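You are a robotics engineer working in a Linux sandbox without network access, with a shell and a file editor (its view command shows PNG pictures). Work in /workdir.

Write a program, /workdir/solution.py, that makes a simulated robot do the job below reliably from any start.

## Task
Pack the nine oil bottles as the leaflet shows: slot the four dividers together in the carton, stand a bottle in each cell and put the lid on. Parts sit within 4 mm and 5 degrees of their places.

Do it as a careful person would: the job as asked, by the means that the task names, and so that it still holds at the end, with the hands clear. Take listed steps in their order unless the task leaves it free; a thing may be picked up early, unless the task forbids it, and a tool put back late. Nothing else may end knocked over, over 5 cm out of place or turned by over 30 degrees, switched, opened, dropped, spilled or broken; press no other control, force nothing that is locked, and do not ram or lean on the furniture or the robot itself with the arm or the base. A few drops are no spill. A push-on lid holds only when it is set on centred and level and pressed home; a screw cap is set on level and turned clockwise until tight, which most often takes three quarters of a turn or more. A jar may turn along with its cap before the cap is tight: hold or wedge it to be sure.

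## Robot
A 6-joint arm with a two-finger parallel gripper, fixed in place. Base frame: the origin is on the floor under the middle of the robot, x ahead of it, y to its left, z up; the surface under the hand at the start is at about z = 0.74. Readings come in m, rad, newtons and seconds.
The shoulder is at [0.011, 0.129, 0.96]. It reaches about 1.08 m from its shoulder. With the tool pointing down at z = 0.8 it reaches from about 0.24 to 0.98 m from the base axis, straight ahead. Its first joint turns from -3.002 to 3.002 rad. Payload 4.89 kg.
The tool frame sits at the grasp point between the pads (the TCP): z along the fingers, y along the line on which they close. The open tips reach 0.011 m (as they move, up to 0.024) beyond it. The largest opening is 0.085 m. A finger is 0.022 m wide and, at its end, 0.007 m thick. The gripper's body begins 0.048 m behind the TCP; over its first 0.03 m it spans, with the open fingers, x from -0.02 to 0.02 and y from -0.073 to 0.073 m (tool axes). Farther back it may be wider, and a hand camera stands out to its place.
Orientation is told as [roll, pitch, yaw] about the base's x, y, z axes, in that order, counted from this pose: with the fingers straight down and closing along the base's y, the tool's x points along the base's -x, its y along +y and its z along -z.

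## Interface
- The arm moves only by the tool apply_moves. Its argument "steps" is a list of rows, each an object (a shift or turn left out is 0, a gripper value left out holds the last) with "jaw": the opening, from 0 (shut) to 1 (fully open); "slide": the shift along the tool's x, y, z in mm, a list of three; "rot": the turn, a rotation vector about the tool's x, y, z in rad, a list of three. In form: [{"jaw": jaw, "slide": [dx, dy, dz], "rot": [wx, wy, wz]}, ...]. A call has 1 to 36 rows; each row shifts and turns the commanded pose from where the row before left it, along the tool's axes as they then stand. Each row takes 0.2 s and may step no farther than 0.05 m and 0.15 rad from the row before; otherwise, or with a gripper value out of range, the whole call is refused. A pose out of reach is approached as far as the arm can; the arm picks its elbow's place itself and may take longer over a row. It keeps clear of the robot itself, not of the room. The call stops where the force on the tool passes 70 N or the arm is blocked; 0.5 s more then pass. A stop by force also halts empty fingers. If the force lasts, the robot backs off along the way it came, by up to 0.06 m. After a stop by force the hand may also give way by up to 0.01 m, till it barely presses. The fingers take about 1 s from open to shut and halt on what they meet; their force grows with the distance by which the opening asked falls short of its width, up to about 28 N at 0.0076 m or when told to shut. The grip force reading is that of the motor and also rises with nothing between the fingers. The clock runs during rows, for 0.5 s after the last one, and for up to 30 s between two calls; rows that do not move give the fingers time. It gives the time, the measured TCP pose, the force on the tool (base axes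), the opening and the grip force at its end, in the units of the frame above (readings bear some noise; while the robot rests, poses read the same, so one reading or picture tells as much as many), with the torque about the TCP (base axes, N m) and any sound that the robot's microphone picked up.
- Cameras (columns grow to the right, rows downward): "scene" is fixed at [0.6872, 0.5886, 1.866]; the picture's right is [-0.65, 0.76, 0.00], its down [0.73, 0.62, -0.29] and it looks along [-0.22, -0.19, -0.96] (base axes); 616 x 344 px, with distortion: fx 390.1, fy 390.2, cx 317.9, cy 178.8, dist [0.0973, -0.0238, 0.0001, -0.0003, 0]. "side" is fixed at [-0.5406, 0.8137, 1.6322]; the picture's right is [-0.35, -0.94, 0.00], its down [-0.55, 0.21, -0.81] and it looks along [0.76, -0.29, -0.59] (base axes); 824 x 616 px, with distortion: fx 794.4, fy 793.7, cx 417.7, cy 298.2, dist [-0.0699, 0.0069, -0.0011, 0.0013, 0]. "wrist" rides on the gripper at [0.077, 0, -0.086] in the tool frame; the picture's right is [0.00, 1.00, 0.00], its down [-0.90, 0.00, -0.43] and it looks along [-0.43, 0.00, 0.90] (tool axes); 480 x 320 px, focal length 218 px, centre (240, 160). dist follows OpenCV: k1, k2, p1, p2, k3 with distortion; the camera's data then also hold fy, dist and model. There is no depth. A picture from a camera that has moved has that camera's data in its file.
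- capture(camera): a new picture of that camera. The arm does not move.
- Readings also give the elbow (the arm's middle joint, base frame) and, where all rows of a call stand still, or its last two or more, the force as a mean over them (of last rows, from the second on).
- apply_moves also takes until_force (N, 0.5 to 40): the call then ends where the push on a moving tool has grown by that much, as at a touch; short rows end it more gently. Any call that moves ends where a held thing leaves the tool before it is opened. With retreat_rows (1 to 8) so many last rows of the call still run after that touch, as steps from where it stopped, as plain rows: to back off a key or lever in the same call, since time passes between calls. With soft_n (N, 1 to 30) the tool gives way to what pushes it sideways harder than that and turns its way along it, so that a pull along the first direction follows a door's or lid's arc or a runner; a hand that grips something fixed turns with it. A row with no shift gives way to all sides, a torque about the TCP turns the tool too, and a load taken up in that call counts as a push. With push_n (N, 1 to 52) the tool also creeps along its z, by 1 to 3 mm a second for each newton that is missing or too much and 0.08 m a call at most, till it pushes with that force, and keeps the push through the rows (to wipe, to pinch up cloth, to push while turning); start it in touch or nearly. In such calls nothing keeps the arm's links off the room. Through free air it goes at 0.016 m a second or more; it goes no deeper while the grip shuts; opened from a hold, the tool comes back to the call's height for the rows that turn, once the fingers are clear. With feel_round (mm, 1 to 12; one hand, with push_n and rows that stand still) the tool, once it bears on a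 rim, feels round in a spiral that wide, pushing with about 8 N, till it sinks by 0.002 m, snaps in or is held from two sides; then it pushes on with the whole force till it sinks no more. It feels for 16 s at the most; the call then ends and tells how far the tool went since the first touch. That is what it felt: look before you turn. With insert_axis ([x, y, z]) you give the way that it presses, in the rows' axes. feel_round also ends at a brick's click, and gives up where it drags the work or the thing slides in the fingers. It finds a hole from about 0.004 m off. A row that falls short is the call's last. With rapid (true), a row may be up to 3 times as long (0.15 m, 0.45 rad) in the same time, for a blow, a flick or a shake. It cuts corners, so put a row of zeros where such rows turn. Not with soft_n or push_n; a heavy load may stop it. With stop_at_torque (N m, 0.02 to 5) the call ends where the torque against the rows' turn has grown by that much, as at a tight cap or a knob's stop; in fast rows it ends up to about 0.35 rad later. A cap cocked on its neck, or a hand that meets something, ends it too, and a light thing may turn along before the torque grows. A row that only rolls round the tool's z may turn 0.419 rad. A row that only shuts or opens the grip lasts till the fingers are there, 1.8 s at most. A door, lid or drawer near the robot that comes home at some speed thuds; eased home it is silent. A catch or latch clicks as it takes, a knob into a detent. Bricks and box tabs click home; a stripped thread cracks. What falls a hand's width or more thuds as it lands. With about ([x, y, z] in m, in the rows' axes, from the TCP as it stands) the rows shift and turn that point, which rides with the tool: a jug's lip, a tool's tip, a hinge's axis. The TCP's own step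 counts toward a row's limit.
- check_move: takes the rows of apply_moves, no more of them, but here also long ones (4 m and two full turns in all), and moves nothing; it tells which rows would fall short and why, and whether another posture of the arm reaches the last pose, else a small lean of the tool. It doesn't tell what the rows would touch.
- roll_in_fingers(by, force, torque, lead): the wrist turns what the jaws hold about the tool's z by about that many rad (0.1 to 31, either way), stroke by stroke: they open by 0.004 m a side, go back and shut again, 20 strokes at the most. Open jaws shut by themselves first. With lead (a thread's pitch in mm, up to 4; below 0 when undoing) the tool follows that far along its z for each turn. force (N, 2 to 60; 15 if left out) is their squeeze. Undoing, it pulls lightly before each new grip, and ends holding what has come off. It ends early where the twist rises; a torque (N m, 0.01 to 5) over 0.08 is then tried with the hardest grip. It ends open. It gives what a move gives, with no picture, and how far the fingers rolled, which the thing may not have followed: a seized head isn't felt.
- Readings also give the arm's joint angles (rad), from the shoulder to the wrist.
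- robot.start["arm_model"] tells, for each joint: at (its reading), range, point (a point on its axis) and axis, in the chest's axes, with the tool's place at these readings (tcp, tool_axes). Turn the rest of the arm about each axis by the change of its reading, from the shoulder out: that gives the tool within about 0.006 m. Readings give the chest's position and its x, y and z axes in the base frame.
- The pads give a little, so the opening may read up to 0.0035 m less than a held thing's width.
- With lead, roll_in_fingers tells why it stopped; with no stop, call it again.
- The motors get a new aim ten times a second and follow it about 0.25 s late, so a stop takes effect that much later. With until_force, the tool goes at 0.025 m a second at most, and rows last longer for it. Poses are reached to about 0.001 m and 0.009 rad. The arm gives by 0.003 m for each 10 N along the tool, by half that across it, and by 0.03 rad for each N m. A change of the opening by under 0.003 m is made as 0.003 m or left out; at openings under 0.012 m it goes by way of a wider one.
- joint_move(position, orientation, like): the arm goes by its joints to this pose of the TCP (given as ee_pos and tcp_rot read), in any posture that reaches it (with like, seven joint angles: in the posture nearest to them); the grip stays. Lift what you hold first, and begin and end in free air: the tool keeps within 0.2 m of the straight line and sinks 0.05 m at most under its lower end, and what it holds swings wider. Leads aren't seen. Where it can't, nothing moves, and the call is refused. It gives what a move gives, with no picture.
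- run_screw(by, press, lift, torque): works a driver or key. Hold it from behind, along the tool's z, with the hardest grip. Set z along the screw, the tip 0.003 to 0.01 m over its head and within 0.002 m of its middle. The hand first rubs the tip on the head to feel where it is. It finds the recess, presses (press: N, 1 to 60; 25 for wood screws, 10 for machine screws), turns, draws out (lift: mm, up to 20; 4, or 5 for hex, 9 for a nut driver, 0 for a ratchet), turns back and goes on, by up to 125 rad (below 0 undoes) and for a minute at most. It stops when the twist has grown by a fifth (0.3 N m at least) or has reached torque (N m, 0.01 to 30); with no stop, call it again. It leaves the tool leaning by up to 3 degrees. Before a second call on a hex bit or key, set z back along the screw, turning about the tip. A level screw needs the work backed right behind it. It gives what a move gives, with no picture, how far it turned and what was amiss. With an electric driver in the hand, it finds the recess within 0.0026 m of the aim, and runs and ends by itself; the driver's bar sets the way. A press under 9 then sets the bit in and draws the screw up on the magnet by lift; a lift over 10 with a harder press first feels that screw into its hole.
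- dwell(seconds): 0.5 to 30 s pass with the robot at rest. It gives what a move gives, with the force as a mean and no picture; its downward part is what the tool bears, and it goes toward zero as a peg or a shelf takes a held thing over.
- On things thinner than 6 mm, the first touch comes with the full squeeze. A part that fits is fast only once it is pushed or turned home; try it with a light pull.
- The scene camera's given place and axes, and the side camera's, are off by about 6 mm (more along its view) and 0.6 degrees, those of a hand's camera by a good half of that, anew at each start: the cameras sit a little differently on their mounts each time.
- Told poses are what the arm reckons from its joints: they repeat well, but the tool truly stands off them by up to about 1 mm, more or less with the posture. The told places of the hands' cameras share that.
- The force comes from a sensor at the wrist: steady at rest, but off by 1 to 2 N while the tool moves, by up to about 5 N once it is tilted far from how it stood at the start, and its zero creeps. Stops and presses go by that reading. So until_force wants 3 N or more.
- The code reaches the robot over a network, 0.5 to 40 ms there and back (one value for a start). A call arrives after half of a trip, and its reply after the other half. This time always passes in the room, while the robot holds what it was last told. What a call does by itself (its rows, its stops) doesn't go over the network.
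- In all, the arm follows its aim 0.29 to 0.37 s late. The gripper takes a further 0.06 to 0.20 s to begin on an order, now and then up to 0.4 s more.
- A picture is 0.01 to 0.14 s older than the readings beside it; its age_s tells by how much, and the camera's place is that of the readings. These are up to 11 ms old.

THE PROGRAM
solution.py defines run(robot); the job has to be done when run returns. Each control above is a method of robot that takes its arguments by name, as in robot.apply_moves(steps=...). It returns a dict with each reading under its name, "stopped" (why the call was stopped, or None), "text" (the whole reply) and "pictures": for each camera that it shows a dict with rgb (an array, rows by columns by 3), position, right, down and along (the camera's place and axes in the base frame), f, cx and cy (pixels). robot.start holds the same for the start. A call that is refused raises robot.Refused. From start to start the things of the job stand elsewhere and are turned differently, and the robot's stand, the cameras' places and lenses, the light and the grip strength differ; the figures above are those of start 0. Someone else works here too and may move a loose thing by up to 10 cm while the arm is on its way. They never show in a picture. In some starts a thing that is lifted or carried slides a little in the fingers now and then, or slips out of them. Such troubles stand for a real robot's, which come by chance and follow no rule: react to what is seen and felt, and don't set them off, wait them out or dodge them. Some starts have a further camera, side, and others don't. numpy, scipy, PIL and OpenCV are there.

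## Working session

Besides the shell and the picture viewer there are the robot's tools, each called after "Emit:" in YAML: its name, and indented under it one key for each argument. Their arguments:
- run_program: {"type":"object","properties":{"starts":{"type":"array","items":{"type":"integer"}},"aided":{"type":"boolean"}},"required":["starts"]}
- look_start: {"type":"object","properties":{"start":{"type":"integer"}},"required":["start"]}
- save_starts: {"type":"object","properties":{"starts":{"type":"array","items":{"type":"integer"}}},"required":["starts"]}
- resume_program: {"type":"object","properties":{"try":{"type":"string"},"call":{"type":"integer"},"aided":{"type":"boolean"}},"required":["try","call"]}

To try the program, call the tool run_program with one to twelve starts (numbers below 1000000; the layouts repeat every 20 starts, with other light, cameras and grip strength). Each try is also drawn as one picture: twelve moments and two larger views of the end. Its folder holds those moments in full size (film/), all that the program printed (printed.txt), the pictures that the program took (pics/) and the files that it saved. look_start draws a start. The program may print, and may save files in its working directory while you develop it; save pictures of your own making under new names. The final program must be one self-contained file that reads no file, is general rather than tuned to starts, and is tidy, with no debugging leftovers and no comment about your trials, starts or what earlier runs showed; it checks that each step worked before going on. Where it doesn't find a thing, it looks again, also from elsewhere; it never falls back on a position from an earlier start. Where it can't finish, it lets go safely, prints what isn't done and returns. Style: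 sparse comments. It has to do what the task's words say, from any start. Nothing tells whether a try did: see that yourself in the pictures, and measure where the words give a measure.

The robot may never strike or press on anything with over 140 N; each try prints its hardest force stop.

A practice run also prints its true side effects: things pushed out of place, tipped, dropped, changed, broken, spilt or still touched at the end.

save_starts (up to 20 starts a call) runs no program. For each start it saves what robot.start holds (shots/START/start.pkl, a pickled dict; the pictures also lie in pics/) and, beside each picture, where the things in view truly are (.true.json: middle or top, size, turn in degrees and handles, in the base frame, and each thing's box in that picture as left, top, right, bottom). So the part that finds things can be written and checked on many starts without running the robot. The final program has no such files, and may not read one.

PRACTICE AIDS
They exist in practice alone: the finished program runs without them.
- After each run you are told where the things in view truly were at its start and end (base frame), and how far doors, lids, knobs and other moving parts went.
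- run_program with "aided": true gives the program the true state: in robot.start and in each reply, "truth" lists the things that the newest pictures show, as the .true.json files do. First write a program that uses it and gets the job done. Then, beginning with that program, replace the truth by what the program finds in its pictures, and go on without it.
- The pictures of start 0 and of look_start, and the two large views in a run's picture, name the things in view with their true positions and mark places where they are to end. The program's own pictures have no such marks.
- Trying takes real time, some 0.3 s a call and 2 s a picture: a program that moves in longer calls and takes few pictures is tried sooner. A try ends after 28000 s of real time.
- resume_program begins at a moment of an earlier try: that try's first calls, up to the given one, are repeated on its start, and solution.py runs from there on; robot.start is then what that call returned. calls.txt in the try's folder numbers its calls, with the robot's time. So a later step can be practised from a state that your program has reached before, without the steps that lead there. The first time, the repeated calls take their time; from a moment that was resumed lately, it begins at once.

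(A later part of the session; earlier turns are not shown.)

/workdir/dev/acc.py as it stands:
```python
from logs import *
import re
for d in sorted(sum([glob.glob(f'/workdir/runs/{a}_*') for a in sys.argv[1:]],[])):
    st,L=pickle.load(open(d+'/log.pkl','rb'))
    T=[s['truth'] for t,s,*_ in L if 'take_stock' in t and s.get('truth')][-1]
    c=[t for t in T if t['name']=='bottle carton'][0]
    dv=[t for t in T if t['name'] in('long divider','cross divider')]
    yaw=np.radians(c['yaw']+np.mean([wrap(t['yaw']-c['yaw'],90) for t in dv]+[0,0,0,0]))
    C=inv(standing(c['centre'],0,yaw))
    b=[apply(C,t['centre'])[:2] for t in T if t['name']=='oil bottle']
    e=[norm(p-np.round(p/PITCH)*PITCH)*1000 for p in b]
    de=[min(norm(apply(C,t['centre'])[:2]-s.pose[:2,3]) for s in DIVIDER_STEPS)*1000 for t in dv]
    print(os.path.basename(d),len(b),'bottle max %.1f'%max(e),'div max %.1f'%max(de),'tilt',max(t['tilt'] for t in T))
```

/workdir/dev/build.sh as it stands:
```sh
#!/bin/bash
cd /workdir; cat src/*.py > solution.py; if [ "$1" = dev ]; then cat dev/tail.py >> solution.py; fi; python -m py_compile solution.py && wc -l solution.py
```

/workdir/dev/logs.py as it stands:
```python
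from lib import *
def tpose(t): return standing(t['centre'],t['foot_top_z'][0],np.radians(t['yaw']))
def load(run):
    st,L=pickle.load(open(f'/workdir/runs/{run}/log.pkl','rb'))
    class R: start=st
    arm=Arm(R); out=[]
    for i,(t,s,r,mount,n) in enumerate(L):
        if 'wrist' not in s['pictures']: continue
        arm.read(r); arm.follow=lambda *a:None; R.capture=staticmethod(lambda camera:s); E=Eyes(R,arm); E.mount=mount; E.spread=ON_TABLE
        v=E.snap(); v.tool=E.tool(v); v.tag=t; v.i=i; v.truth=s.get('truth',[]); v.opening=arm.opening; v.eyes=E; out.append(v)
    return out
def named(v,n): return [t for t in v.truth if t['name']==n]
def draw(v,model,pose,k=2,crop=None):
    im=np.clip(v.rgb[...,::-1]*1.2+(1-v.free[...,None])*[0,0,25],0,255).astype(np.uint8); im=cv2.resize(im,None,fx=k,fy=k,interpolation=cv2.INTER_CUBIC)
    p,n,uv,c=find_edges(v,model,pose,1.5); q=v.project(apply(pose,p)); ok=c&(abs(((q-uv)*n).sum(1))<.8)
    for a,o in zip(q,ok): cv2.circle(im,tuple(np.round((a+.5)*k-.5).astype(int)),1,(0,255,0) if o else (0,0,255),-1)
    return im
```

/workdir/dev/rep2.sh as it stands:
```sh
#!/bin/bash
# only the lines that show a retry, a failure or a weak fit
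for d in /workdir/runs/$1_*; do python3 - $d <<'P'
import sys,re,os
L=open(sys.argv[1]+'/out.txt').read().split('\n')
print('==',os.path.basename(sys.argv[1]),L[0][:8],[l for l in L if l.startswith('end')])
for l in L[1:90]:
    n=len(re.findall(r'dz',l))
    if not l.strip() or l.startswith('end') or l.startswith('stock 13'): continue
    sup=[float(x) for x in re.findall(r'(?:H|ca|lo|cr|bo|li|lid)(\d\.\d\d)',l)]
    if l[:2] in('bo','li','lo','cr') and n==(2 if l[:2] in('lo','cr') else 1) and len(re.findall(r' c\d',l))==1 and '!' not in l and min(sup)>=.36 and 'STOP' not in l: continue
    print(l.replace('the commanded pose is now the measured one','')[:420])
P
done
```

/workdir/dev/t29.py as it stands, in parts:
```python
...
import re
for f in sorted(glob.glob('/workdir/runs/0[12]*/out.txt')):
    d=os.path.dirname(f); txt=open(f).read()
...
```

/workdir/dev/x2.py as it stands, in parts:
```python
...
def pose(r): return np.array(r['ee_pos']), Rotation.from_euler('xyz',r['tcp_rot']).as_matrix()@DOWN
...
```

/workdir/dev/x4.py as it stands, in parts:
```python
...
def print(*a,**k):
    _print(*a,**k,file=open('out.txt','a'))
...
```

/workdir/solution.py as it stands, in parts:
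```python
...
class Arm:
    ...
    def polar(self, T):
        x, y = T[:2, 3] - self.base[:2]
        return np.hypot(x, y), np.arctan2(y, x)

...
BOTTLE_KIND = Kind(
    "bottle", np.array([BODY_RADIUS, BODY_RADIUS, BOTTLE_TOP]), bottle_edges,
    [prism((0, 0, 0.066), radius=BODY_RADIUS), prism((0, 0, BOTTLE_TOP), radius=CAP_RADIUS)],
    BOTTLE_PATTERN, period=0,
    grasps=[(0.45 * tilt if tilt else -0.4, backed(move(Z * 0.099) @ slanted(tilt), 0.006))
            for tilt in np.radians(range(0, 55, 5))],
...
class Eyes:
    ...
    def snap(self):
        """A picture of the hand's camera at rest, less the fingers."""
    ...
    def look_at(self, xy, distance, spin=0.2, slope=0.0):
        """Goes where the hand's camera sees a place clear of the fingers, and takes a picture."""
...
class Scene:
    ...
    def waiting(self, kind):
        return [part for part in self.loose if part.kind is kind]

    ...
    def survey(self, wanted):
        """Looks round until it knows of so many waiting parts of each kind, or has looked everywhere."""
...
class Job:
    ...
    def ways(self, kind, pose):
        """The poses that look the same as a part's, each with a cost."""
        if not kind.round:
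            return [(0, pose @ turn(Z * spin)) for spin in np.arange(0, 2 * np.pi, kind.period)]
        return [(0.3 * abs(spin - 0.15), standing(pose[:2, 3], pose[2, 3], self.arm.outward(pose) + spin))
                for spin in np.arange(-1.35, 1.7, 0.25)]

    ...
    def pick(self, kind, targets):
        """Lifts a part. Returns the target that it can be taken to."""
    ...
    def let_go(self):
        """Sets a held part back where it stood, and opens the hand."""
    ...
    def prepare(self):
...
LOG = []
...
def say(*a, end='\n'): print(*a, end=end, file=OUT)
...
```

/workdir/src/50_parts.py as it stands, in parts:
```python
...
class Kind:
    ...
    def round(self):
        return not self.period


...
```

```bash
cd /workdir/dev && sed -i 's|/workdir/runs/0\[12\]\*/out.txt|/workdir/runs/03*/out.txt|' t29.py && python t29.py; ./rep2.sh 031 | cut -c1-300; python acc.py 031; python - <<'E'
import re,glob,numpy as np
for r in ('028','031'):
    H=[];C=[];B=[];K=[]
    for f in glob.glob(f'/workdir/runs/{r}_*/out.txt'):
        for l in open(f):
            if l.startswith('bo'):
                H+=[float(x) for x in re.findall(r'H(\d\.\d\d)',l)]; C+=[float(x) for x in re.findall(r'ca(\d\.\d\d)',l)]; B+=[float(x) for x in re.findall(r' bo(\d\.\d\d)',l)]
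    print(r,*[np.percentile(v,(0,2,10,50)).round(2) for v in (H,C,B)])
E
```

```text
031_start84 bo7 row 9 rise 71 tilt 0 (array([-5.09,  3.88]), 0, np.float64(-90.0))
== 031_start223 cal0.93  ['end 818.6 cpu 16']
bo9@57/338 c-0.2/0 bo0.95[ 1 -1 -1] bo0.73[ 1 -1  0] H1.00[ 1 -1  0] H0.91[1 0 0] ca1.00[ 1  0 -1] dz0.3 ca0.86[1 0 0] bo0.95[1 0 0] 
bo10@62/363 c-0.4/0 bo0.95[ 1  0 -1] bo0.79[1 0 0] H1.00[ 1 -1  0] H0.95[ 0 -1  0]t1 ca0.94[ 2  1 -1] dz1.0 ca0.97[ 2  1 -1] bo1.00[1 1 0] 
bo11@67/388 c-0.2/0 bo0.95[ 1 -2  0] bo0.96[ 1 -1  0] H0.93[ 0 -1  1] H0.93[0 0 0]t1 ca1.00[1 0 0] dz1.2 ca1.00[ 1  0 -1] bo0.81[1 1 0] 
== 031_start66 cal0.82  ['end 751.8 cpu 10']
lo0@10/33 c0.1/5 lo0.80[0 1 0] lo0.95[0 1 1] H[0 0 1] H[0 0 1] ca0.92[1 0 1] dz-0.9 H[0 0 0] ca0.93[0 0 1] dz11.1 H[ 0  0 11] ca0.91[1 0 1] dz10.8 H[0 0 1] ca0.94[0 0 1] dz-0.3 press-0.3 
bo4@32/207 c-0.4/0 bo0.79[0 0 0] bo0.79[-1  0  1] H0.93[0 0 1] H0.86d[ 0  0 -3][0 1 1] ca0.89[0 0 0] dz0.7 ca0.94[0 0 0] bo0.90[0 0 1] 
bo5@37/233 c-0.4/0 bo0.95[0 0 0] bo0.93[0 0 0] H0.93[0 0 0] H0.86[0 0 1] ca1.00[0 0 0] dz0.6 ca0.87[1 0 0] bo0.73[0 0 1] 
bo6@42/258 c-0.4/0 bo0.97[0 0 0] bo0.86[0 0 1] H0.90[0 1 0] H1.00[-1  0  1] ca0.95[1 1 1] dz0.8 ca1.00[1 1 0] bo0.95[1 1 1] 
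bo7@47/283 c-0.2/0 bo0.93[0 0 0] bo0.90[0 1 1] H0.77[0 0 1] H0.93[0 0 1]t1 ca0.91[0 0 0] dz0.7 ca0.83[0 0 0] bo0.90[0 0 1] 
bo8@52/308 c-0.2/0 bo0.98[0 0 0] bo0.87[0 0 1] H0.95[0 1 1] H0.93[0 1 0] ca1.00[1 0 1] dz0.3 ca0.96[1 0 0] bo0.95[1 0 0] 
bo9@57/333 c-0.2/0 bo0.95[-1  0  0] bo0.94[-1  0  0] H0.93[0 0 1] H0.95[0 0 0] ca1.00[1 0 0] dz0.3 ca1.00[1 0 0] bo0.95[0 0 0] 
bo10@62/358 c-0.2/0 bo0.94[0 0 0] bo0.87[0 0 0] H0.98[0 1 1] H0.65[0 0 0] ca0.87[0 0 0] dz0.3 ca0.92[ 0 -1  0] bo0.88[1 0 0] 
bo11@67/383 c-0.2/0 bo0.95[0 0 0] bo0.92[0 0 0] H0.90[0 0 1] H0.90[0 1 0] ca1.00[1 0 1] dz0.4 ca0.96[1 0 1] bo1.00[0 0 1] 
bo12@72/408 c-0.2/0 bo0.92[1 0 0] bo0.86[0 0 0] H0.88[0 0 0] H0.95[0 1 0]t1 ca0.98[1 0 0] dz0.5 ca0.97[1 0 0] bo0.91[1 0 1] 
== 031_start73 cal0.94  ['end 686.3 cpu 10']
bo4@30/188 c-0.4/0 bo0.96[ 1 -1  0] bo0.92[ 1 -1  1] H0.95[0 0 1] H0.93[-1 -1  1] ca0.97[1 0 0] dz1.2 ca0.87[1 1 0] bo1.00[1 0 0] 
bo5@35/213 c-0.3/0 bo0.98[0 0 0] bo0.93[0 0 1] H0.90[0 0 1] H0.80[-1  0  1] ca0.81[1 0 0] dz1.1 ca0.75[2 0 0] bo1.00[1 0 0] 
bo6@40/238 c-0.2/0 bo0.98[ 0 -1  0] bo0.85[ 0 -1  1] H0.95[-1  0  1] H0.90[0 0 1] ca0.79[1 0 0] dz1.3 ca0.76[1 0 0] bo1.00[0 0 0] 
bo7@45/263 c-0.4/0 bo0.98[0 0 0] bo0.86[0 0 0] H1.00[0 0 1] H0.91d[ 0  0 -3][0 0 0] ca0.90[1 0 0] dz0.8 ca0.89[0 1 0] bo1.00[1 1 0] 
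bo8@50/288 c-0.3/0 bo0.96[0 0 0] bo0.92[0 0 1] H1.00[ 0 -1  1] H0.85[ 0 -1  1]t1 ca0.87[0 1 0] dz1.0 ca0.83[0 0 0] bo1.00[0 1 0] 
bo9@55/313 c-0.2/0 bo0.96[0 0 0] bo0.94[ 1 -1  1] H0.90[ 0 -1  1] H0.93[0 0 1] ca0.81[0 0 0] dz1.0 ca0.83[0 0 0] bo1.00[0 0 0] 
bo10@60/338 c-0.4/0 bo1.00[ 0 -1  0] bo0.88[ 0 -1  0] H0.98[ 0 -1  1] H1.00[-1 -1  1] ca0.93[0 0 0] dz1.6 ca0.94[0 0 0] bo0.96[0 0 0] 
bo11@65/363 c-0.3/0 bo0.95[-1  0  0] bo0.90[0 0 1] H0.90[ 0 -1  1] H0.97[-1 -1  1] ca0.86[0 0 0] dz1.2 ca0.96[0 0 0] bo1.00[0 1 0] 
bo12@70/388 c-0.2/0 bo0.96[ 0 -1  0] bo0.92[ 0 -1  1] H0.83[0 0 1] H0.98[0 0 1] ca0.77[0 0 0] dz0.8 ca0.90[0 1 0] bo1.00[0 1 0] 
== 031_start78 cal0.93  ['end 782.1 cpu 14']
bo5@35/212 c0.3/5 bo0.93[ 0  0 -1] bo0.89[0 0 0] H0.67d[-1  0 -3][0 0 1]t2 H0.44d[ 3  0 -4]a5[-1  0  0]t5 ca1.00[ 0  0 -1]   <call 229 STOP None [0.7499, 0.5752, 0.9754] 0.0265 ['out of reach, approached as far as the arm can: row 2 (row 2: joint 3 at its end (1 is at the shoulder); short by 0.004 m
dz1.8 ca0.83[ 0  0 -1] bo0.96[0 1 0] 
bo7@50/289 c-0.4/0 bo0.92[ 0 -1 -1] bo0.90[ 0 -1  0] H1.00[0 0 0] H0.88[-1 -1  1] ca0.92[0 0 0] dz0.8 ca0.92[ 1  0 -1] bo0.83[0 1 0] 
bo8@55/314 c-0.2/0 bo0.92[ 1  0 -1] bo0.78[ 1  0 -1] H0.95[0 0 0] H0.88[0 0 0] ca1.00[ 0  0 -1] dz0.8 ca0.87[ 0  0 -1] bo1.00[1 0 0] 
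bo9@60/339 c-0.2/0 bo0.93[ 0  0 -1] bo0.81[0 0 0] H1.00[0 0 0] H0.90[ 0 -1  0] ca0.87[0 0 0] dz0.5 ca0.82[0 0 0] bo1.00[ 0  1 -1] 
bo10@65/364 c-0.4/0 bo0.95[ 1  0 -1] bo0.94[1 0 0] H0.88[1 0 0] H0.98d[-1  0 -3][0 0 0] ca1.00[ 1  0 -1] dz0.9 ca0.95[ 1  0 -1] bo0.95[0 0 0] 
bo11@70/389 c-0.2/0 bo1.00[ 1 -1 -1] bo0.93[ 0  0 -1] H0.93[ 0 -1  0] H0.98[0 0 0] ca0.97[ 1  0 -1] dz0.5 ca0.92[ 1  0 -1] bo1.00[1 0 0] 
bo12@75/414 c-0.2/0 bo0.96[1 0 0] bo0.91[0 0 0] H0.88[0 0 0] H0.93[0 0 0]t1 ca0.82[ 0 -1 -1] dz0.8 ca0.87[ 1  0 -1] bo1.00[ 1  0 -1] 
== 031_start84 cal0.86  ['end 896.8 cpu 13']
bo4@30/187 c-0.4/0 bo0.80[0 0 0] bo0.67[ 0 -1  1] H0.90[0 0 0] H0.82[ 0 -1  0] ca0.79[0 0 0] dz0.2 ca0.92[0 0 0] bo0.61[1 1 0] 
bo5@35/212 c-0.2/0 bo0.81[ 0 -1  0] bo0.75[ 0 -1  0] H0.77[ 1 -1  0] H0.80[ 1 -1  1] ca0.71[0 0 1] dz0.3 ca0.81[1 0 0] bo0.80[0 0 0] 
bo6@40/238 c-0.2/0 bo0.88[ 0 -1  0] bo0.77[ 0 -1  0] H0.76[ 1 -1  0] H0.80[0 0 1]t1 ca0.76[1 0 1] dz0.1 ca0.63[1 0 1] bo0.66[0 0 1] 
bo7@45/265 c-0.4/0 bo0.84[ 0 -1  0] bo0.80[ 0 -1  0]   <call 276 STOP stopped in row 9: the held thing left the tool;  [0.6121, 0.5478, 0.9152] 0.0 [] >
  FAILED the bottle slipped out of the fingers pic 47 call 276
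stock 7 
bo7@48/282 c-0.4/0 bo0.86[ 1 -1 -1] bo0.73[ 1 -1  0] H0.90[ 0 -1  0] H0.68[0 0 0]t1 ca0.90[ 0 -1  0] dz0.5 ca0.79[ 0 -1  0] bo0.59[1 1 0] 
bo8@53/307 c-0.2/0 bo0.78[ 0 -1  0] bo0.77[ 0 -1  0] H0.75[ 0 -1  0]t1 H0.68[0 0 1] ca0.71[0 0 0] dz0.2 ca0.96[ 0 -1  0] bo0.87[1 1 0] 
bo9@58/333 c-0.2/0 bo0.88[0 0 0] bo0.77[ 0 -1  0] H0.85[ 0 -1 -1] H0.86d[-1  0 -3][0 0 1] ca0.92[0 0 1] dz0.5 ca0.93[0 0 0] bo0.67[0 1 0] 
bo10@63/360 c-0.4/0 bo0.84[ 0 -1 -1] bo0.68[ 0  0 -1] H0.82[ 0 -1  0] H0.77[ 0 -1  0] ca0.93[ 0 -1  0] dz2.6 ca0.87[ 0 -1  0] bo0.95[1 0 0] 
bo11@68/386 c-0.2/0 bo0.85[ 0 -1  0] bo0.77[ 0 -1  0] H0.72[0 0 1]t1 H0.83[ 0 -1  1]t1 ca0.85[ 0 -1  0] dz0.6 ca0.90[ 0 -1  0] bo0.81[0 0 0] 
li13@79/444 c3.9/44 li0.54[-1 -1  1] li0.79[-1 -1  0]   <call 454 STOP stopped in row 9: the held thing left the tool;  [1.0662, 0.2515, 0.9236] 0.0 [] >
  FAILED the lid slipped out of the fingers pic 81 call 454
== 031_start90 cal0.88  ['end 864.5 cpu 10']
bo4@30/188 c-0.4/0 bo0.85[ 1  0 -2] bo0.84[ 1  0 -1] H0.81[ 1  0 -1] H0.78[ 0  0 -1]t1 ca0.77[ 0  1 -1] dz0.6 ca0.77[ 0  1 -1] bo0.76[ 0  0 -1] 
bo5@35/214 c-0.4/0 bo0.89[ 1  0 -2] bo0.83[ 1  0 -2] H0.85[ 0  1 -1]t1 H0.88[0 0 0]t1 ca0.85[ 0  1 -1] dz1.0 ca0.95[ 0  1 -1] bo0.76[-1  0 -1] 
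bo6@40/239 c-0.4/0 bo0.90[ 1  0 -2] bo0.85[ 1  0 -1] H0.95[ 1  0 -1] H0.93[1 0 0] ca0.85[ 0  1 -1] dz0.2 ca0.98[ 0  1 -1] bo0.86[ 0  1 -1] 
bo7@45/264 c-0.2/0 bo0.91[ 2  0 -2] bo0.85[ 2  0 -2] H0.89[ 1  0 -2] H0.74[ 1  0 -1] ca0.69[-1  0 -1] dz0.6 ca0.98[ 0  1 -1] bo0.77[-1  0 -1] 
bo8@50/290 c-0.2/0 bo0.90[ 1  0 -2] bo0.83[ 1  0 -2] H0.98[ 1  1 -1] H0.81[0 1 0] ca0.97[ 0  1 -1] dz1.1 ca0.99[ 0  1 -1] bo0.80[ 0  1 -1] 
bo9@55/317 c-0.1/0 bo0.86[ 1 -1 -2] bo0.87[ 1  0 -1] H0.96[ 1  0 -1] H0.71[0 0 0] ca1.00[ 0  1 -1] dz0.1 ca0.99[ 0  1 -1] bo0.82[ 0  1 -1] 
bo10@60/344 c-0.2/0 bo0.89[ 1  0 -2] bo0.71[ 1  0 -1] H0.95[ 1 -1 -1] H0.86[0 0 0] ca0.75[ 0  0 -1] dz1.1 ca0.85[ 0  0 -1] bo0.89[-1  0 -1] 
bo11@65/371 c-0.2/0 bo0.94[ 1  0 -1] bo0.67[ 1  0 -2] H0.91[ 1  0 -2] H0.86[ 0  0 -1] ca0.90[ 0  1 -1] dz0.9 ca0.89[ 0  1 -1] bo0.76[-1  1 -1] 
bo12@70/398 c-0.2/0 bo0.88[ 1  0 -2] bo0.77[ 2  0 -2] H0.90[ 1  0 -2] H0.88[ 1  1 -1] ca0.95[ 0  1 -1] dz1.0 ca0.81[ 0  1 -1] bo0.91[-1  1 -1] 
== 031_start97 cal0.91  ['end 848.4 cpu 11']
bo4@30/188 c-0.4/0 bo0.88[0 0 0] bo0.72[0 0 0] H0.85[0 0 1] H0.80[0 0 2] ca0.75[-1  0  0] dz1.1 ca0.89[-1  0  0] bo0.95[0 1 0] 
bo5@35/214 c-0.4/0 bo0.87[0 0 0] bo0.77[0 0 0] H0.85[0 0 1] H0.88d[ 0  0 -3][0 0 1] ca0.96[0 0 0] dz1.2 ca1.00[0 0 0] bo0.90[0 1 0] 
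bo6@40/239 c-0.4/0 bo0.91[0 0 0] bo0.69[0 0 0] H1.00[0 0 1] H0.93d[ 0  0 -3][0 1 1] ca0.98[0 0 0] dz1.4 ca1.00[0 0 0] bo0.95[0 0 0] 
bo7@45/264 c-0.2/0 bo0.97[0 0 0] bo0.80[0 0 0] H1.00[0 0 0] H0.80[0 0 1] ca0.86[0 0 0] dz1.0 ca0.82[-1  0  0] bo1.00[0 0 0] 
bo8@50/290 c-0.2/0 bo0.94[0 0 0] bo0.73[0 0 0] H0.88[0 0 1] H0.80[0 0 1] ca1.00[0 0 0] dz0.8 ca0.85[0 0 0] bo0.91[0 0 0] 
bo9@55/319 c-0.2/0 bo0.96[1 0 0] bo0.87[0 0 0] H0.93[0 0 1] H0.73[0 0 1] ca1.00[0 0 0] dz0.8 ca0.92[0 0 0] bo1.00[0 0 0] 
bo10@60/346 c-0.2/0 bo0.88[0 0 0] bo0.71[0 0 0] H0.83[ 0 -1  1] H0.62[0 0 1] ca0.87[ 0 -1  0] dz0.9 ca0.66[ 0 -1  0] bo1.00[-1  0  0] 
bo11@65/372 c-0.2/0 bo0.95[ 0 -1  0] bo0.86[ 0 -1  0] H0.73[0 0 0] H0.93[1 0 0] ca0.94[ 0 -1  0] dz-0.2 ca0.95[0 0 0] bo1.00[0 0 0] 
bo12@70/397 c-0.2/0 bo0.93[0 0 0] bo0.96[0 0 0] H0.90[0 0 1] H0.98d[ 0  0 -3][0 0 1] ca0.93[ 0 -1  0] dz1.0 ca0.80[ 0 -1  0] bo0.90[0 0 0] 
031_start223 9 bottle max 1.8 div max 1.1 tilt 1
031_start66 9 bottle max 1.3 div max 1.5 tilt 1
031_start73 9 bottle max 2.2 div max 1.5 tilt 0
031_start78 9 bottle max 1.3 div max 0.7 tilt 0
031_start84 9 bottle max 1.4 div max 1.7 tilt 0
031_start90 9 bottle max 2.7 div max 1.9 tilt 0
031_start97 9 bottle max 1.9 div max 1.0 tilt 1
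028 [0.34 0.55 0.71 0.85] [0.59 0.74 0.86 0.97] [0.67 0.75 0.85 1.  ]
031 [0.44 0.64 0.76 0.9 ] [0.55 0.65 0.76 0.9 ] [0.59 0.67 0.75 0.9 ]
```

```bash
cd /workdir && cat > dev/tail_lift.py <<'E'

def work(s):
    s.prepare(); sc = s.scene; slips = 0
    for i in range(32):
        near = [p for p in sc.waiting(BOTTLE_KIND) if s.arm.polar(p.pose)[0] < .86]
        if not near: sc.survey({BOTTLE_KIND: 9 - slips}); continue
        p = near[0]; SPY.step = f'bo{i}'; say(f'\nbo{i}@{len(LOG)}/{SPY.n}', end=' ')
        try:
            s.pick(BOTTLE_KIND, s.ways(BOTTLE_KIND, p.pose))
        except Failed as e:
            say('\n FAILED', e); slips += 1
            s.let_go(); s.eyes.look_at(p.pose[:2, 3], .4); s.eyes.snap(); continue
        part = s.part; s.let_go(); sc.loose.append(part)
Job.work = work
E
dev/build.sh dev && cat dev/tail_lift.py >> solution.py
```

```text
1477 solution.py
```

Emit:
run_program:
  starts: [223,78,84,90,97,73,66,49,93,218]
  aided: true

```text
start 223: the program ran to its end; ended at 1017 s after 641 calls; force stops 0; side effects: none; picture: runs/032_start223/film.png
truly, at the start (base frame, m): bottle carton middle [0.776, 0.552, 0.776], turned 136.0 degrees; long divider middle [0.657, 0.244, 0.778], turned -42.0 degrees; cross divider middle [0.702, 0.295, 0.778], turned -42.0 degrees; long divider middle [0.679, 0.27, 0.778], turned -42.0 degrees; cross divider middle [0.725, 0.32, 0.778], turned -42.0 degrees; oil bottle middle [0.543, 0.661, 0.794], turned 18.0 degrees; oil bottle middle [0.271, 0.719, 0.794], turned -14.0 degrees; oil bottle middle [0.531, 0.467, 0.794], turned 37.0 degrees; oil bottle middle [0.667, 0.47, 0.794], turned 130.0 degrees; oil bottle middle [0.589, 0.541, 0.794], turned -81.0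 degrees; oil bottle middle [0.331, 0.588, 0.794], turned 123.0 degrees; oil bottle middle [0.648, 0.706, 0.794], turned -141.0 degrees; oil bottle middle [0.536, 0.921, 0.794], turned 31.0 degrees; oil bottle middle [0.425, 0.788, 0.794], turned -6.0 degrees; carton lid middle [0.917, 0.31, 0.789], turned 137.0 degrees
truly, at the end (base frame, m): bottle carton middle [0.776, 0.552, 0.776], turned 136.0 degrees; long divider middle [0.657, 0.244, 0.778], turned -42.0 degrees; cross divider middle [0.702, 0.295, 0.778], turned -42.0 degrees; long divider middle [0.679, 0.27, 0.778], turned -42.0 degrees; cross divider middle [0.725, 0.32, 0.778], turned -42.0 degrees; oil bottle middle [0.545, 0.661, 0.794], turned 18.0 degrees; oil bottle middle [0.272, 0.718, 0.794], turned -14.0 degrees; oil bottle middle [0.531, 0.466, 0.794], turned 37.0 degrees; oil bottle middle [0.666, 0.47, 0.794], turned 131.0 degrees; oil bottle middle [0.59, 0.539, 0.794], turned -80.0 degrees; oil bottle middle [0.331, 0.586, 0.794], turned 120.0 degrees; oil bottle middle [0.648, 0.706, 0.794], turned -141.0 degrees; oil bottle middle [0.536, 0.921, 0.794], turned 31.0 degrees; oil bottle middle [0.425, 0.788, 0.794], turned -6.0 degrees; carton lid middle [0.917, 0.31, 0.789], turned 137.0 degrees; divider stand middle [0.691, 0.282, 0.752], turned -42.0 degrees
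Done: the dividers and the nine bottles are in the carton, and the lid is on.

start 78: the program ran to its end; ended at 1027 s after 640 calls; force stops 0; side effects: none; picture: runs/032_start78/film.png
truly, at the start (base frame, m): bottle carton middle [0.713, 0.537, 0.776], turned -45.0 degrees; long divider middle [0.826, 0.066, 0.778], turned -51.0 degrees; cross divider middle [0.879, 0.108, 0.778], turned -51.0 degrees; long divider middle [0.853, 0.087, 0.778], turned -51.0 degrees; cross divider middle [0.906, 0.13, 0.778], turned -51.0 degrees; oil bottle middle [0.758, 0.233, 0.794], turned -102.0 degrees; oil bottle middle [0.498, 0.44, 0.794], turned -151.0 degrees; oil bottle middle [0.368, 0.525, 0.794], turned -177.0 degrees; oil bottle middle [0.521, 0.616, 0.794], turned 46.0 degrees; oil bottle middle [0.355, 0.657, 0.794], turned 136.0 degrees; oil bottle middle [0.681, 0.317, 0.794], turned 54.0 degrees; oil bottle middle [0.478, 0.555, 0.794], turned -24.0 degrees; oil bottle middle [0.498, 0.692, 0.794], turned 114.0 degrees; oil bottle middle [0.703, 0.718, 0.794], turned 133.0 degrees; carton lid middle [1.005, 0.245, 0.789], turned 38.0 degrees; divider stand middle [0.866, 0.098, 0.752], turned -51.0 degrees
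truly, at the end (base frame, m): bottle carton middle [0.713, 0.537, 0.776], turned -45.0 degrees; long divider middle [0.826, 0.066, 0.778], turned -51.0 degrees; cross divider middle [0.879, 0.108, 0.778], turned -51.0 degrees; long divider middle [0.853, 0.087, 0.778], turned -51.0 degrees; cross divider middle [0.906, 0.13, 0.778], turned -51.0 degrees; oil bottle middle [0.758, 0.234, 0.794], turned -105.0 degrees; oil bottle middle [0.496, 0.44, 0.794], turned -152.0 degrees; oil bottle middle [0.365, 0.526, 0.794], turned -171.0 degrees; oil bottle middle [0.521, 0.617, 0.794], turned 46.0 degrees; oil bottle middle [0.352, 0.658, 0.794], turned 136.0 degrees; oil bottle middle [0.68, 0.316, 0.794], turned 58.0 degrees; oil bottle middle [0.477, 0.556, 0.794], turned -23.0 degrees; oil bottle middle [0.497, 0.692, 0.794], turned 114.0 degrees; oil bottle middle [0.703, 0.718, 0.794], turned 133.0 degrees; carton lid middle [1.005, 0.245, 0.789], turned 38.0 degrees
Done: the dividers and the nine bottles are in the carton, and the lid is on.

start 84: the program ran to its end; ended at 993 s after 640 calls; force stops 0; side effects: none; picture: runs/032_start84/film.png
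truly, at the start (base frame, m): bottle carton middle [0.765, 0.328, 0.776], turned -44.0 degrees; long divider middle [0.871, 0.02, 0.778], turned -16.0 degrees; cross divider middle [0.89, 0.085, 0.778], turned -16.0 degrees; long divider middle [0.88, 0.053, 0.778], turned -16.0 degrees; cross divider middle [0.899, 0.118, 0.778], turned -16.0 degrees; oil bottle middle [0.484, 0.432, 0.794], turned -3.0 degrees; oil bottle middle [0.653, 0.622, 0.794], turned -146.0 degrees; oil bottle middle [0.523, 0.52, 0.794], turned -119.0 degrees; oil bottle middle [0.861, 0.458, 0.794], turned 153.0 degrees; oil bottle middle [0.704, 0.46, 0.794], turned -139.0 degrees; oil bottle middle [0.571, 0.278, 0.794], turned -26.0 degrees; oil bottle middle [0.613, 0.547, 0.794], turned -92.0 degrees; oil bottle middle [0.769, 0.512, 0.794], turned 135.0 degrees; oil bottle middle [0.459, 0.593, 0.794], turned 140.0 degrees; carton lid middle [1.077, 0.249, 0.789], turned 73.0 degrees
truly, at the end (base frame, m): bottle carton middle [0.765, 0.328, 0.776], turned -44.0 degrees; long divider middle [0.871, 0.02, 0.778], turned -16.0 degrees; cross divider middle [0.89, 0.085, 0.778], turned -16.0 degrees; long divider middle [0.88, 0.053, 0.778], turned -16.0 degrees; cross divider middle [0.899, 0.118, 0.778], turned -16.0 degrees; oil bottle middle [0.485, 0.433, 0.794], turned -9.0 degrees; oil bottle middle [0.654, 0.622, 0.794], turned -146.0 degrees; oil bottle middle [0.525, 0.52, 0.794], turned -116.0 degrees; oil bottle middle [0.861, 0.458, 0.794], turned 153.0 degrees; oil bottle middle [0.706, 0.457, 0.794], turned -138.0 degrees; oil bottle middle [0.572, 0.277, 0.794], turned -26.0 degrees; oil bottle middle [0.614, 0.547, 0.794], turned -96.0 degrees; oil bottle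 middle [0.769, 0.512, 0.794], turned 135.0 degrees; oil bottle middle [0.461, 0.592, 0.794], turned 141.0 degrees; carton lid middle [1.077, 0.249, 0.789], turned 73.0 degrees; leaflet middle [0.904, 0.662, 0.873], turned -46.0 degrees
Done: the dividers and the nine bottles are in the carton, and the lid is on.

start 90: the program ran to its end; ended at 1010 s after 640 calls; force stops 0; side effects: none; picture: runs/032_start90/film.png
truly, at the start (base frame, m): bottle carton middle [0.647, 0.407, 0.776], turned 69.0 degrees; long divider middle [0.669, 0.083, 0.778], turned -48.0 degrees; cross divider middle [0.72, 0.129, 0.778], turned -48.0 degrees; long divider middle [0.694, 0.106, 0.778], turned -48.0 degrees; cross divider middle [0.745, 0.151, 0.778], turned -48.0 degrees; oil bottle middle [0.439, 0.742, 0.794], turned 146.0 degrees; oil bottle middle [0.317, 0.78, 0.794], turned -49.0 degrees; oil bottle middle [0.369, 0.515, 0.794], turned 102.0 degrees; oil bottle middle [0.261, 0.553, 0.794], turned 63.0 degrees; oil bottle middle [0.467, 0.34, 0.794], turned -96.0 degrees; oil bottle middle [0.505, 0.623, 0.794], turned -82.0 degrees; oil bottle middle [0.581, 0.577, 0.794], turned -171.0 degrees; oil bottle middle [0.341, 0.662, 0.794], turned -20.0 degrees; oil bottle middle [0.414, 0.413, 0.794], turned 168.0 degrees; carton lid middle [0.94, 0.327, 0.789], turned 16.0 degrees
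truly, at the end (base frame, m): bottle carton middle [0.647, 0.407, 0.776], turned 69.0 degrees; long divider middle [0.669, 0.083, 0.778], turned -48.0 degrees; cross divider middle [0.72, 0.129, 0.778], turned -48.0 degrees; long divider middle [0.694, 0.106, 0.778], turned -48.0 degrees; cross divider middle [0.745, 0.151, 0.778], turned -48.0 degrees; oil bottle middle [0.439, 0.743, 0.794], turned 146.0 degrees; oil bottle middle [0.318, 0.777, 0.794], turned -50.0 degrees; oil bottle middle [0.371, 0.516, 0.794], turned 102.0 degrees; oil bottle middle [0.262, 0.554, 0.794], turned 63.0 degrees; oil bottle middle [0.467, 0.341, 0.794], turned -99.0 degrees; oil bottle middle [0.503, 0.623, 0.794], turned -82.0 degrees; oil bottle middle [0.581, 0.578, 0.794], turned -172.0 degrees; oil bottle middle [0.34, 0.664, 0.794], turned -20.0 degrees; oil bottle middle [0.415, 0.415, 0.794], turned 169.0 degrees; carton lid middle [0.94, 0.327, 0.789], turned 16.0 degrees; leaflet middle [0.732, 0.708, 0.873], turned -48.0 degrees
Done: the dividers and the nine bottles are in the carton, and the lid is on.

start 97: the program ran to its end; ended at 1018 s after 640 calls; force stops 0; side effects: none; picture: runs/032_start97/film.png
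truly, at the start (base frame, m): bottle carton middle [0.679, 0.458, 0.776], turned -125.0 degrees; long divider middle [0.809, 0.096, 0.778], turned -45.0 degrees; cross divider middle [0.857, 0.144, 0.778], turned -45.0 degrees; long divider middle [0.833, 0.12, 0.778], turned -45.0 degrees; cross divider middle [0.881, 0.168, 0.778], turned -45.0 degrees; oil bottle middle [0.672, 0.263, 0.794], turned 47.0 degrees; oil bottle middle [0.404, 0.439, 0.794], turned -56.0 degrees; oil bottle middle [0.342, 0.665, 0.794], turned 152.0 degrees; oil bottle middle [0.569, 0.271, 0.794], turned -102.0 degrees; oil bottle middle [0.508, 0.365, 0.794], turned -50.0 degrees; oil bottle middle [0.504, 0.491, 0.794], turned 17.0 degrees; oil bottle middle [0.422, 0.701, 0.794], turned -61.0 degrees; oil bottle middle [0.424, 0.576, 0.794], turned 17.0 degrees; oil bottle middle [0.51, 0.739, 0.794], turned -171.0 degrees; carton lid middle [0.97, 0.445, 0.789], turned 136.0 degrees
truly, at the end (base frame, m): bottle carton middle [0.679, 0.458, 0.776], turned -125.0 degrees; long divider middle [0.809, 0.096, 0.778], turned -45.0 degrees; cross divider middle [0.857, 0.144, 0.778], turned -45.0 degrees; long divider middle [0.833, 0.12, 0.778], turned -45.0 degrees; cross divider middle [0.881, 0.168, 0.778], turned -45.0 degrees; oil bottle middle [0.671, 0.263, 0.794], turned 46.0 degrees; oil bottle middle [0.404, 0.438, 0.794], turned -56.0 degrees; oil bottle middle [0.343, 0.666, 0.794], turned 152.0 degrees; oil bottle middle [0.571, 0.268, 0.794], turned -103.0 degrees; oil bottle middle [0.509, 0.364, 0.794], turned -51.0 degrees; oil bottle middle [0.504, 0.489, 0.794], turned 18.0 degrees; oil bottle middle [0.506, 0.67, 0.763], turned -110.0 degrees; oil bottle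 middle [0.425, 0.575, 0.794], turned 17.0 degrees; oil bottle middle [0.51, 0.739, 0.794], turned -171.0 degrees; carton lid middle [0.97, 0.445, 0.789], turned 136.0 degrees
Done: the dividers and the nine bottles are in the carton, and the lid is on.

start 73: the program ran to its end; ended at 1003 s after 640 calls; force stops 0; side effects: none; picture: runs/032_start73/film.png
truly, at the start (base frame, m): bottle carton middle [0.674, 0.476, 0.776], turned -53.0 degrees; long divider middle [0.686, 0.178, 0.778], turned -39.0 degrees; cross divider middle [0.729, 0.23, 0.778], turned -39.0 degrees; long divider middle [0.708, 0.204, 0.778], turned -39.0 degrees; cross divider middle [0.751, 0.257, 0.778], turned -39.0 degrees; oil bottle middle [0.478, 0.425, 0.794], turned -131.0 degrees; oil bottle middle [0.273, 0.729, 0.794], turned 127.0 degrees; oil bottle middle [0.337, 0.681, 0.794], turned 111.0 degrees; oil bottle middle [0.546, 0.312, 0.794], turned 107.0 degrees; oil bottle middle [0.476, 0.671, 0.794], turned 54.0 degrees; oil bottle middle [0.495, 0.749, 0.794], turned -40.0 degrees; oil bottle middle [0.475, 0.554, 0.794], turned 131.0 degrees; oil bottle middle [0.37, 0.489, 0.794], turned 74.0 degrees; oil bottle middle [0.597, 0.634, 0.794], turned -82.0 degrees; carton lid middle [0.973, 0.325, 0.789], turned -44.0 degrees
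truly, at the end (base frame, m): bottle carton middle [0.674, 0.476, 0.776], turned -53.0 degrees; long divider middle [0.686, 0.178, 0.778], turned -39.0 degrees; cross divider middle [0.729, 0.23, 0.778], turned -39.0 degrees; long divider middle [0.708, 0.204, 0.778], turned -39.0 degrees; cross divider middle [0.751, 0.257, 0.778], turned -39.0 degrees; oil bottle middle [0.477, 0.424, 0.794], turned -131.0 degrees; oil bottle middle [0.275, 0.728, 0.794], turned 127.0 degrees; oil bottle middle [0.337, 0.682, 0.794], turned 111.0 degrees; oil bottle middle [0.547, 0.31, 0.794], turned 107.0 degrees; oil bottle middle [0.476, 0.671, 0.794], turned 54.0 degrees; oil bottle middle [0.495, 0.749, 0.794], turned -40.0 degrees; oil bottle middle [0.474, 0.552, 0.794], turned 131.0 degrees; oil bottle middle [0.37, 0.489, 0.794], turned 75.0 degrees; oil bottle middle [0.597, 0.634, 0.794], turned -83.0 degrees; carton lid middle [0.973, 0.325, 0.789], turned -44.0 degrees
Done: the dividers and the nine bottles are in the carton, and the lid is on.

start 66: the program ran to its end; ended at 1011 s after 641 calls; force stops 0; side effects: none; picture: runs/032_start66/film.png
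truly, at the start (base frame, m): bottle carton middle [0.725, 0.295, 0.776], turned -145.0 degrees; long divider middle [0.745, 0.008, 0.778], turned -48.0 degrees; cross divider middle [0.796, 0.054, 0.778], turned -48.0 degrees; long divider middle [0.771, 0.031, 0.778], turned -48.0 degrees; cross divider middle [0.821, 0.076, 0.778], turned -48.0 degrees; oil bottle middle [0.445, 0.631, 0.794], turned 50.0 degrees; oil bottle middle [0.484, 0.303, 0.794], turned -148.0 degrees; oil bottle middle [0.437, 0.401, 0.794], turned 105.0 degrees; oil bottle middle [0.344, 0.438, 0.794], turned -159.0 degrees; oil bottle middle [0.479, 0.477, 0.794], turned -144.0 degrees; oil bottle middle [0.401, 0.517, 0.794], turned -117.0 degrees; oil bottle middle [0.591, 0.518, 0.794], turned 44.0 degrees; oil bottle middle [0.622, 0.577, 0.794], turned 135.0 degrees; oil bottle middle [0.523, 0.559, 0.794], turned 99.0 degrees; carton lid middle [1.048, 0.264, 0.789], turned -51.0 degrees
truly, at the end (base frame, m): bottle carton middle [0.725, 0.295, 0.776], turned -145.0 degrees; long divider middle [0.745, 0.008, 0.778], turned -48.0 degrees; cross divider middle [0.796, 0.054, 0.778], turned -48.0 degrees; long divider middle [0.771, 0.031, 0.778], turned -48.0 degrees; cross divider middle [0.821, 0.076, 0.778], turned -48.0 degrees; oil bottle middle [0.444, 0.631, 0.794], turned 50.0 degrees; oil bottle middle [0.481, 0.303, 0.794], turned -148.0 degrees; oil bottle middle [0.436, 0.401, 0.794], turned 104.0 degrees; oil bottle middle [0.342, 0.441, 0.794], turned -159.0 degrees; oil bottle middle [0.477, 0.477, 0.794], turned -147.0 degrees; oil bottle middle [0.4, 0.518, 0.794], turned -117.0 degrees; oil bottle middle [0.591, 0.518, 0.794], turned 44.0 degrees;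 oil bottle middle [0.621, 0.576, 0.794], turned 135.0 degrees; oil bottle middle [0.522, 0.559, 0.794], turned 102.0 degrees; carton lid middle [1.048, 0.264, 0.789], turned -51.0 degrees; leaflet middle [0.843, 0.616, 0.873], turned -41.0 degrees
Done: the dividers and the nine bottles are in the carton, and the lid is on.

start 49: the program ran to its end; ended at 1041 s after 641 calls; force stops 0; side effects: none; picture: runs/032_start49/film.png
truly, at the start (base frame, m): bottle carton middle [0.657, 0.401, 0.776], turned -75.0 degrees; long divider middle [0.753, 0.099, 0.778], turned -24.0 degrees; cross divider middle [0.78, 0.162, 0.778], turned -24.0 degrees; long divider middle [0.766, 0.13, 0.778], turned -24.0 degrees; cross divider middle [0.793, 0.193, 0.778], turned -24.0 degrees; oil bottle middle [0.49, 0.338, 0.794], turned -145.0 degrees; oil bottle middle [0.5, 0.499, 0.794], turned -95.0 degrees; oil bottle middle [0.316, 0.572, 0.794], turned 135.0 degrees; oil bottle middle [0.744, 0.556, 0.794], turned -150.0 degrees; oil bottle middle [0.416, 0.424, 0.794], turned -155.0 degrees; oil bottle middle [0.509, 0.602, 0.794], turned 60.0 degrees; oil bottle middle [0.34, 0.477, 0.794], turned -173.0 degrees; oil bottle middle [0.366, 0.728, 0.794], turned -85.0 degrees; oil bottle middle [0.404, 0.559, 0.794], turned 43.0 degrees; carton lid middle [1.011, 0.344, 0.789], turned 169.0 degrees
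truly, at the end (base frame, m): bottle carton middle [0.657, 0.401, 0.776], turned -75.0 degrees; long divider middle [0.753, 0.099, 0.778], turned -24.0 degrees; cross divider middle [0.78, 0.162, 0.778], turned -24.0 degrees; long divider middle [0.766, 0.13, 0.778], turned -24.0 degrees; cross divider middle [0.793, 0.193, 0.778], turned -24.0 degrees; oil bottle middle [0.491, 0.338, 0.794], turned -145.0 degrees; oil bottle middle [0.499, 0.501, 0.794], turned -96.0 degrees; oil bottle middle [0.319, 0.57, 0.794], turned 136.0 degrees; oil bottle middle [0.744, 0.556, 0.794], turned -150.0 degrees; oil bottle middle [0.417, 0.423, 0.794], turned -155.0 degrees; oil bottle middle [0.507, 0.603, 0.794], turned 59.0 degrees; oil bottle middle [0.34, 0.476, 0.794], turned -173.0 degrees; oil bottle middle [0.367, 0.727, 0.794], turned -85.0 degrees; oil bottle middle [0.404, 0.558, 0.794], turned 40.0 degrees; carton lid middle [1.011, 0.344, 0.789], turned 169.0 degrees
Done: the dividers and the nine bottles are in the carton, and the lid is on.

start 93: the program ran to its end; ended at 1005 s after 640 calls; force stops 0; side effects: none; picture: runs/032_start93/film.png
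truly, at the start (base frame, m): bottle carton middle [0.674, 0.476, 0.776], turned -53.0 degrees; long divider middle [0.686, 0.178, 0.778], turned -39.0 degrees; cross divider middle [0.729, 0.23, 0.778], turned -39.0 degrees; long divider middle [0.708, 0.204, 0.778], turned -39.0 degrees; cross divider middle [0.751, 0.257, 0.778], turned -39.0 degrees; oil bottle middle [0.478, 0.425, 0.794], turned -131.0 degrees; oil bottle middle [0.273, 0.729, 0.794], turned 127.0 degrees; oil bottle middle [0.337, 0.681, 0.794], turned 111.0 degrees; oil bottle middle [0.546, 0.312, 0.794], turned 107.0 degrees; oil bottle middle [0.476, 0.671, 0.794], turned 54.0 degrees; oil bottle middle [0.495, 0.749, 0.794], turned -40.0 degrees; oil bottle middle [0.475, 0.554, 0.794], turned 131.0 degrees; oil bottle middle [0.37, 0.489, 0.794], turned 74.0 degrees; oil bottle middle [0.597, 0.634, 0.794], turned -82.0 degrees; carton lid middle [0.973, 0.325, 0.789], turned -44.0 degrees
truly, at the end (base frame, m): bottle carton middle [0.674, 0.476, 0.776], turned -53.0 degrees; long divider middle [0.686, 0.178, 0.778], turned -39.0 degrees; cross divider middle [0.729, 0.23, 0.778], turned -39.0 degrees; long divider middle [0.708, 0.204, 0.778], turned -39.0 degrees; cross divider middle [0.751, 0.257, 0.778], turned -39.0 degrees; oil bottle middle [0.478, 0.426, 0.794], turned -132.0 degrees; oil bottle middle [0.275, 0.727, 0.794], turned 128.0 degrees; oil bottle middle [0.339, 0.68, 0.794], turned 109.0 degrees; oil bottle middle [0.546, 0.312, 0.794], turned 105.0 degrees; oil bottle middle [0.478, 0.67, 0.794], turned 55.0 degrees; oil bottle middle [0.495, 0.749, 0.794], turned -40.0 degrees; oil bottle middle [0.478, 0.553, 0.794], turned 132.0 degrees; oil bottle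 middle [0.369, 0.489, 0.794], turned 75.0 degrees; oil bottle middle [0.597, 0.633, 0.794], turned -78.0 degrees; carton lid middle [0.973, 0.325, 0.789], turned -44.0 degrees; leaflet middle [0.824, 0.718, 0.873], turned -45.0 degrees
Done: the dividers and the nine bottles are in the carton, and the lid is on.

start 218: the program ran to its end; ended at 1027 s after 641 calls; force stops 0; side effects: none; picture: runs/032_start218/film.png
truly, at the start (base frame, m): bottle carton middle [0.713, 0.537, 0.776], turned -45.0 degrees; long divider middle [0.826, 0.066, 0.778], turned -51.0 degrees; cross divider middle [0.879, 0.108, 0.778], turned -51.0 degrees; long divider middle [0.853, 0.087, 0.778], turned -51.0 degrees; cross divider middle [0.906, 0.13, 0.778], turned -51.0 degrees; oil bottle middle [0.758, 0.233, 0.794], turned -102.0 degrees; oil bottle middle [0.498, 0.44, 0.794], turned -151.0 degrees; oil bottle middle [0.368, 0.525, 0.794], turned -177.0 degrees; oil bottle middle [0.521, 0.616, 0.794], turned 46.0 degrees; oil bottle middle [0.355, 0.657, 0.794], turned 136.0 degrees; oil bottle middle [0.681, 0.317, 0.794], turned 54.0 degrees; oil bottle middle [0.478, 0.555, 0.794], turned -24.0 degrees; oil bottle middle [0.498, 0.692, 0.794], turned 114.0 degrees; oil bottle middle [0.703, 0.718, 0.794], turned 133.0 degrees; carton lid middle [1.005, 0.245, 0.789], turned 38.0 degrees
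truly, at the end (base frame, m): bottle carton middle [0.713, 0.537, 0.776], turned -45.0 degrees; long divider middle [0.826, 0.066, 0.778], turned -51.0 degrees; cross divider middle [0.879, 0.108, 0.778], turned -51.0 degrees; long divider middle [0.853, 0.087, 0.778], turned -51.0 degrees; cross divider middle [0.906, 0.13, 0.778], turned -51.0 degrees; oil bottle middle [0.755, 0.234, 0.794], turned -106.0 degrees; oil bottle middle [0.497, 0.44, 0.794], turned -151.0 degrees; oil bottle middle [0.366, 0.524, 0.794], turned -176.0 degrees; oil bottle middle [0.52, 0.617, 0.794], turned 46.0 degrees; oil bottle middle [0.354, 0.655, 0.794], turned 138.0 degrees; oil bottle middle [0.679, 0.318, 0.794], turned 58.0 degrees; oil bottle middle [0.478, 0.555, 0.794], turned -21.0 degrees; oil bottle middle [0.497, 0.692, 0.794], turned 112.0 degrees; oil bottle middle [0.703, 0.718, 0.794], turned 133.0 degrees; carton lid middle [1.005, 0.245, 0.789], turned 38.0 degrees
Done: the dividers and the nine bottles are in the carton, and the lid is on.
```

```bash
cd /workdir && dev/build.sh && cd dev && python t29.py; grep -h -B0 "STOP\|FAILED" ../runs/032_*/out.txt | sed 's/the commanded pose is now the measured one//; s/  */ /g' | cut -c1-220; for d in ../runs/032_*; do echo -n "$(basename $d) slid: $(grep -o 'd\[[^]]*\]' $d/out.txt | wc -l) tipped: $(grep -oE '\]a[0-9]+|[0-9]a[0-9]+' $d/out.txt | tr '\n' ' '); "; done
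```

```text
1403 solution.py
031_start84 bo7 row 9 rise 71 tilt 0 (array([-5.09,  3.88]), 0, np.float64(-90.0))
032_start73 bo0 row 9 rise 78 tilt 0 (array([0.41, 1.35]), 0, np.float64(-22.0))
032_start78 bo29 row 10 rise 82 tilt 0 (array([0., 0.]), 0, np.float64(-150.0))
032_start84 bo23 row 9 rise 78 tilt 0 (array([-0.58,  0.81]), 0, np.float64(-63.0))
032_start90 bo4 row 9 rise 71 tilt 0 (array([1.65, 2.3 ]), 0, np.float64(49.0))
032_start93 bo26 row 10 rise 89 tilt 0 (array([-0.4 ,  0.92]), 0, np.float64(9.0))
032_start97 bo5 row 10 rise 93 tilt 0 (array([ 75.39, -48.3 ]), 90, np.float64(-122.0))
bo0@10/33 c-0.4/0 bo0.96[1 0 0] bo0.93[ 0 -1 1] <call 43 STOP stopped in row 9: the held thing left the tool; [0.4743, 0.5537, 0.9224] 0.0 [] >
--
 FAILED the bottle slipped out of the fingers
--
bo29@97/584 c-0.4/0 bo0.94[0 0 0] bo0.94[0 0 0] <call 594 STOP stopped in row 10: the held thing left the tool; [0.3642, 0.5255, 0.9267] 0.0 [] >
--
 FAILED the bottle slipped out of the fingers
--
bo23@79/470 c-0.4/0 bo0.79[ 0 -1 0] bo0.58[ 0 -1 0] <call 480 STOP stopped in row 9: the held thing left the tool; [0.4854, 0.4326, 0.9236] 0.0 [] >
--
 FAILED the bottle slipped out of the fingers
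--
bo4@22/109 c-0.4/0 bo0.89[ 0 0 -2] bo0.73[ 0 0 -2] <call 119 STOP stopped in row 9: the held thing left the tool; [0.3172, 0.7798, 0.9143] 0.0 [] >
--
 FAILED the bottle slipped out of the fingers
--
bo26@88/527 c-0.4/0 bo0.91[ 0 -1 0] bo0.86[ 0 -1 1] <call 537 STOP stopped in row 10: the held thing left the tool; [0.3692, 0.489, 0.9343] 0.0 [] >
--
 FAILED the bottle slipped out of the fingers
--
bo5@25/128 c-0.4/0 bo0.86[ 0 0 -1] bo0.72[0 0 0] <call 138 STOP stopped in row 10: the held thing left the tool; [0.4223, 0.7018, 0.9374] 0.0 [] >
--
 FAILED the bottle slipped out of the fingers
032_start218 slid: 5 tipped: ; 032_start223 slid: 1 tipped: ; 032_start49 slid: 3 tipped: ; 032_start66 slid: 0 tipped: ; 032_start73 slid: 1 tipped: ; 032_start78 slid: 1 tipped: ; 032_start84 slid: 1 tipped: ; 032_start90 slid: 0 tipped: ; 032_start93 slid: 4 tipped: ; 032_start97 slid: 1 tipped: ; 
```

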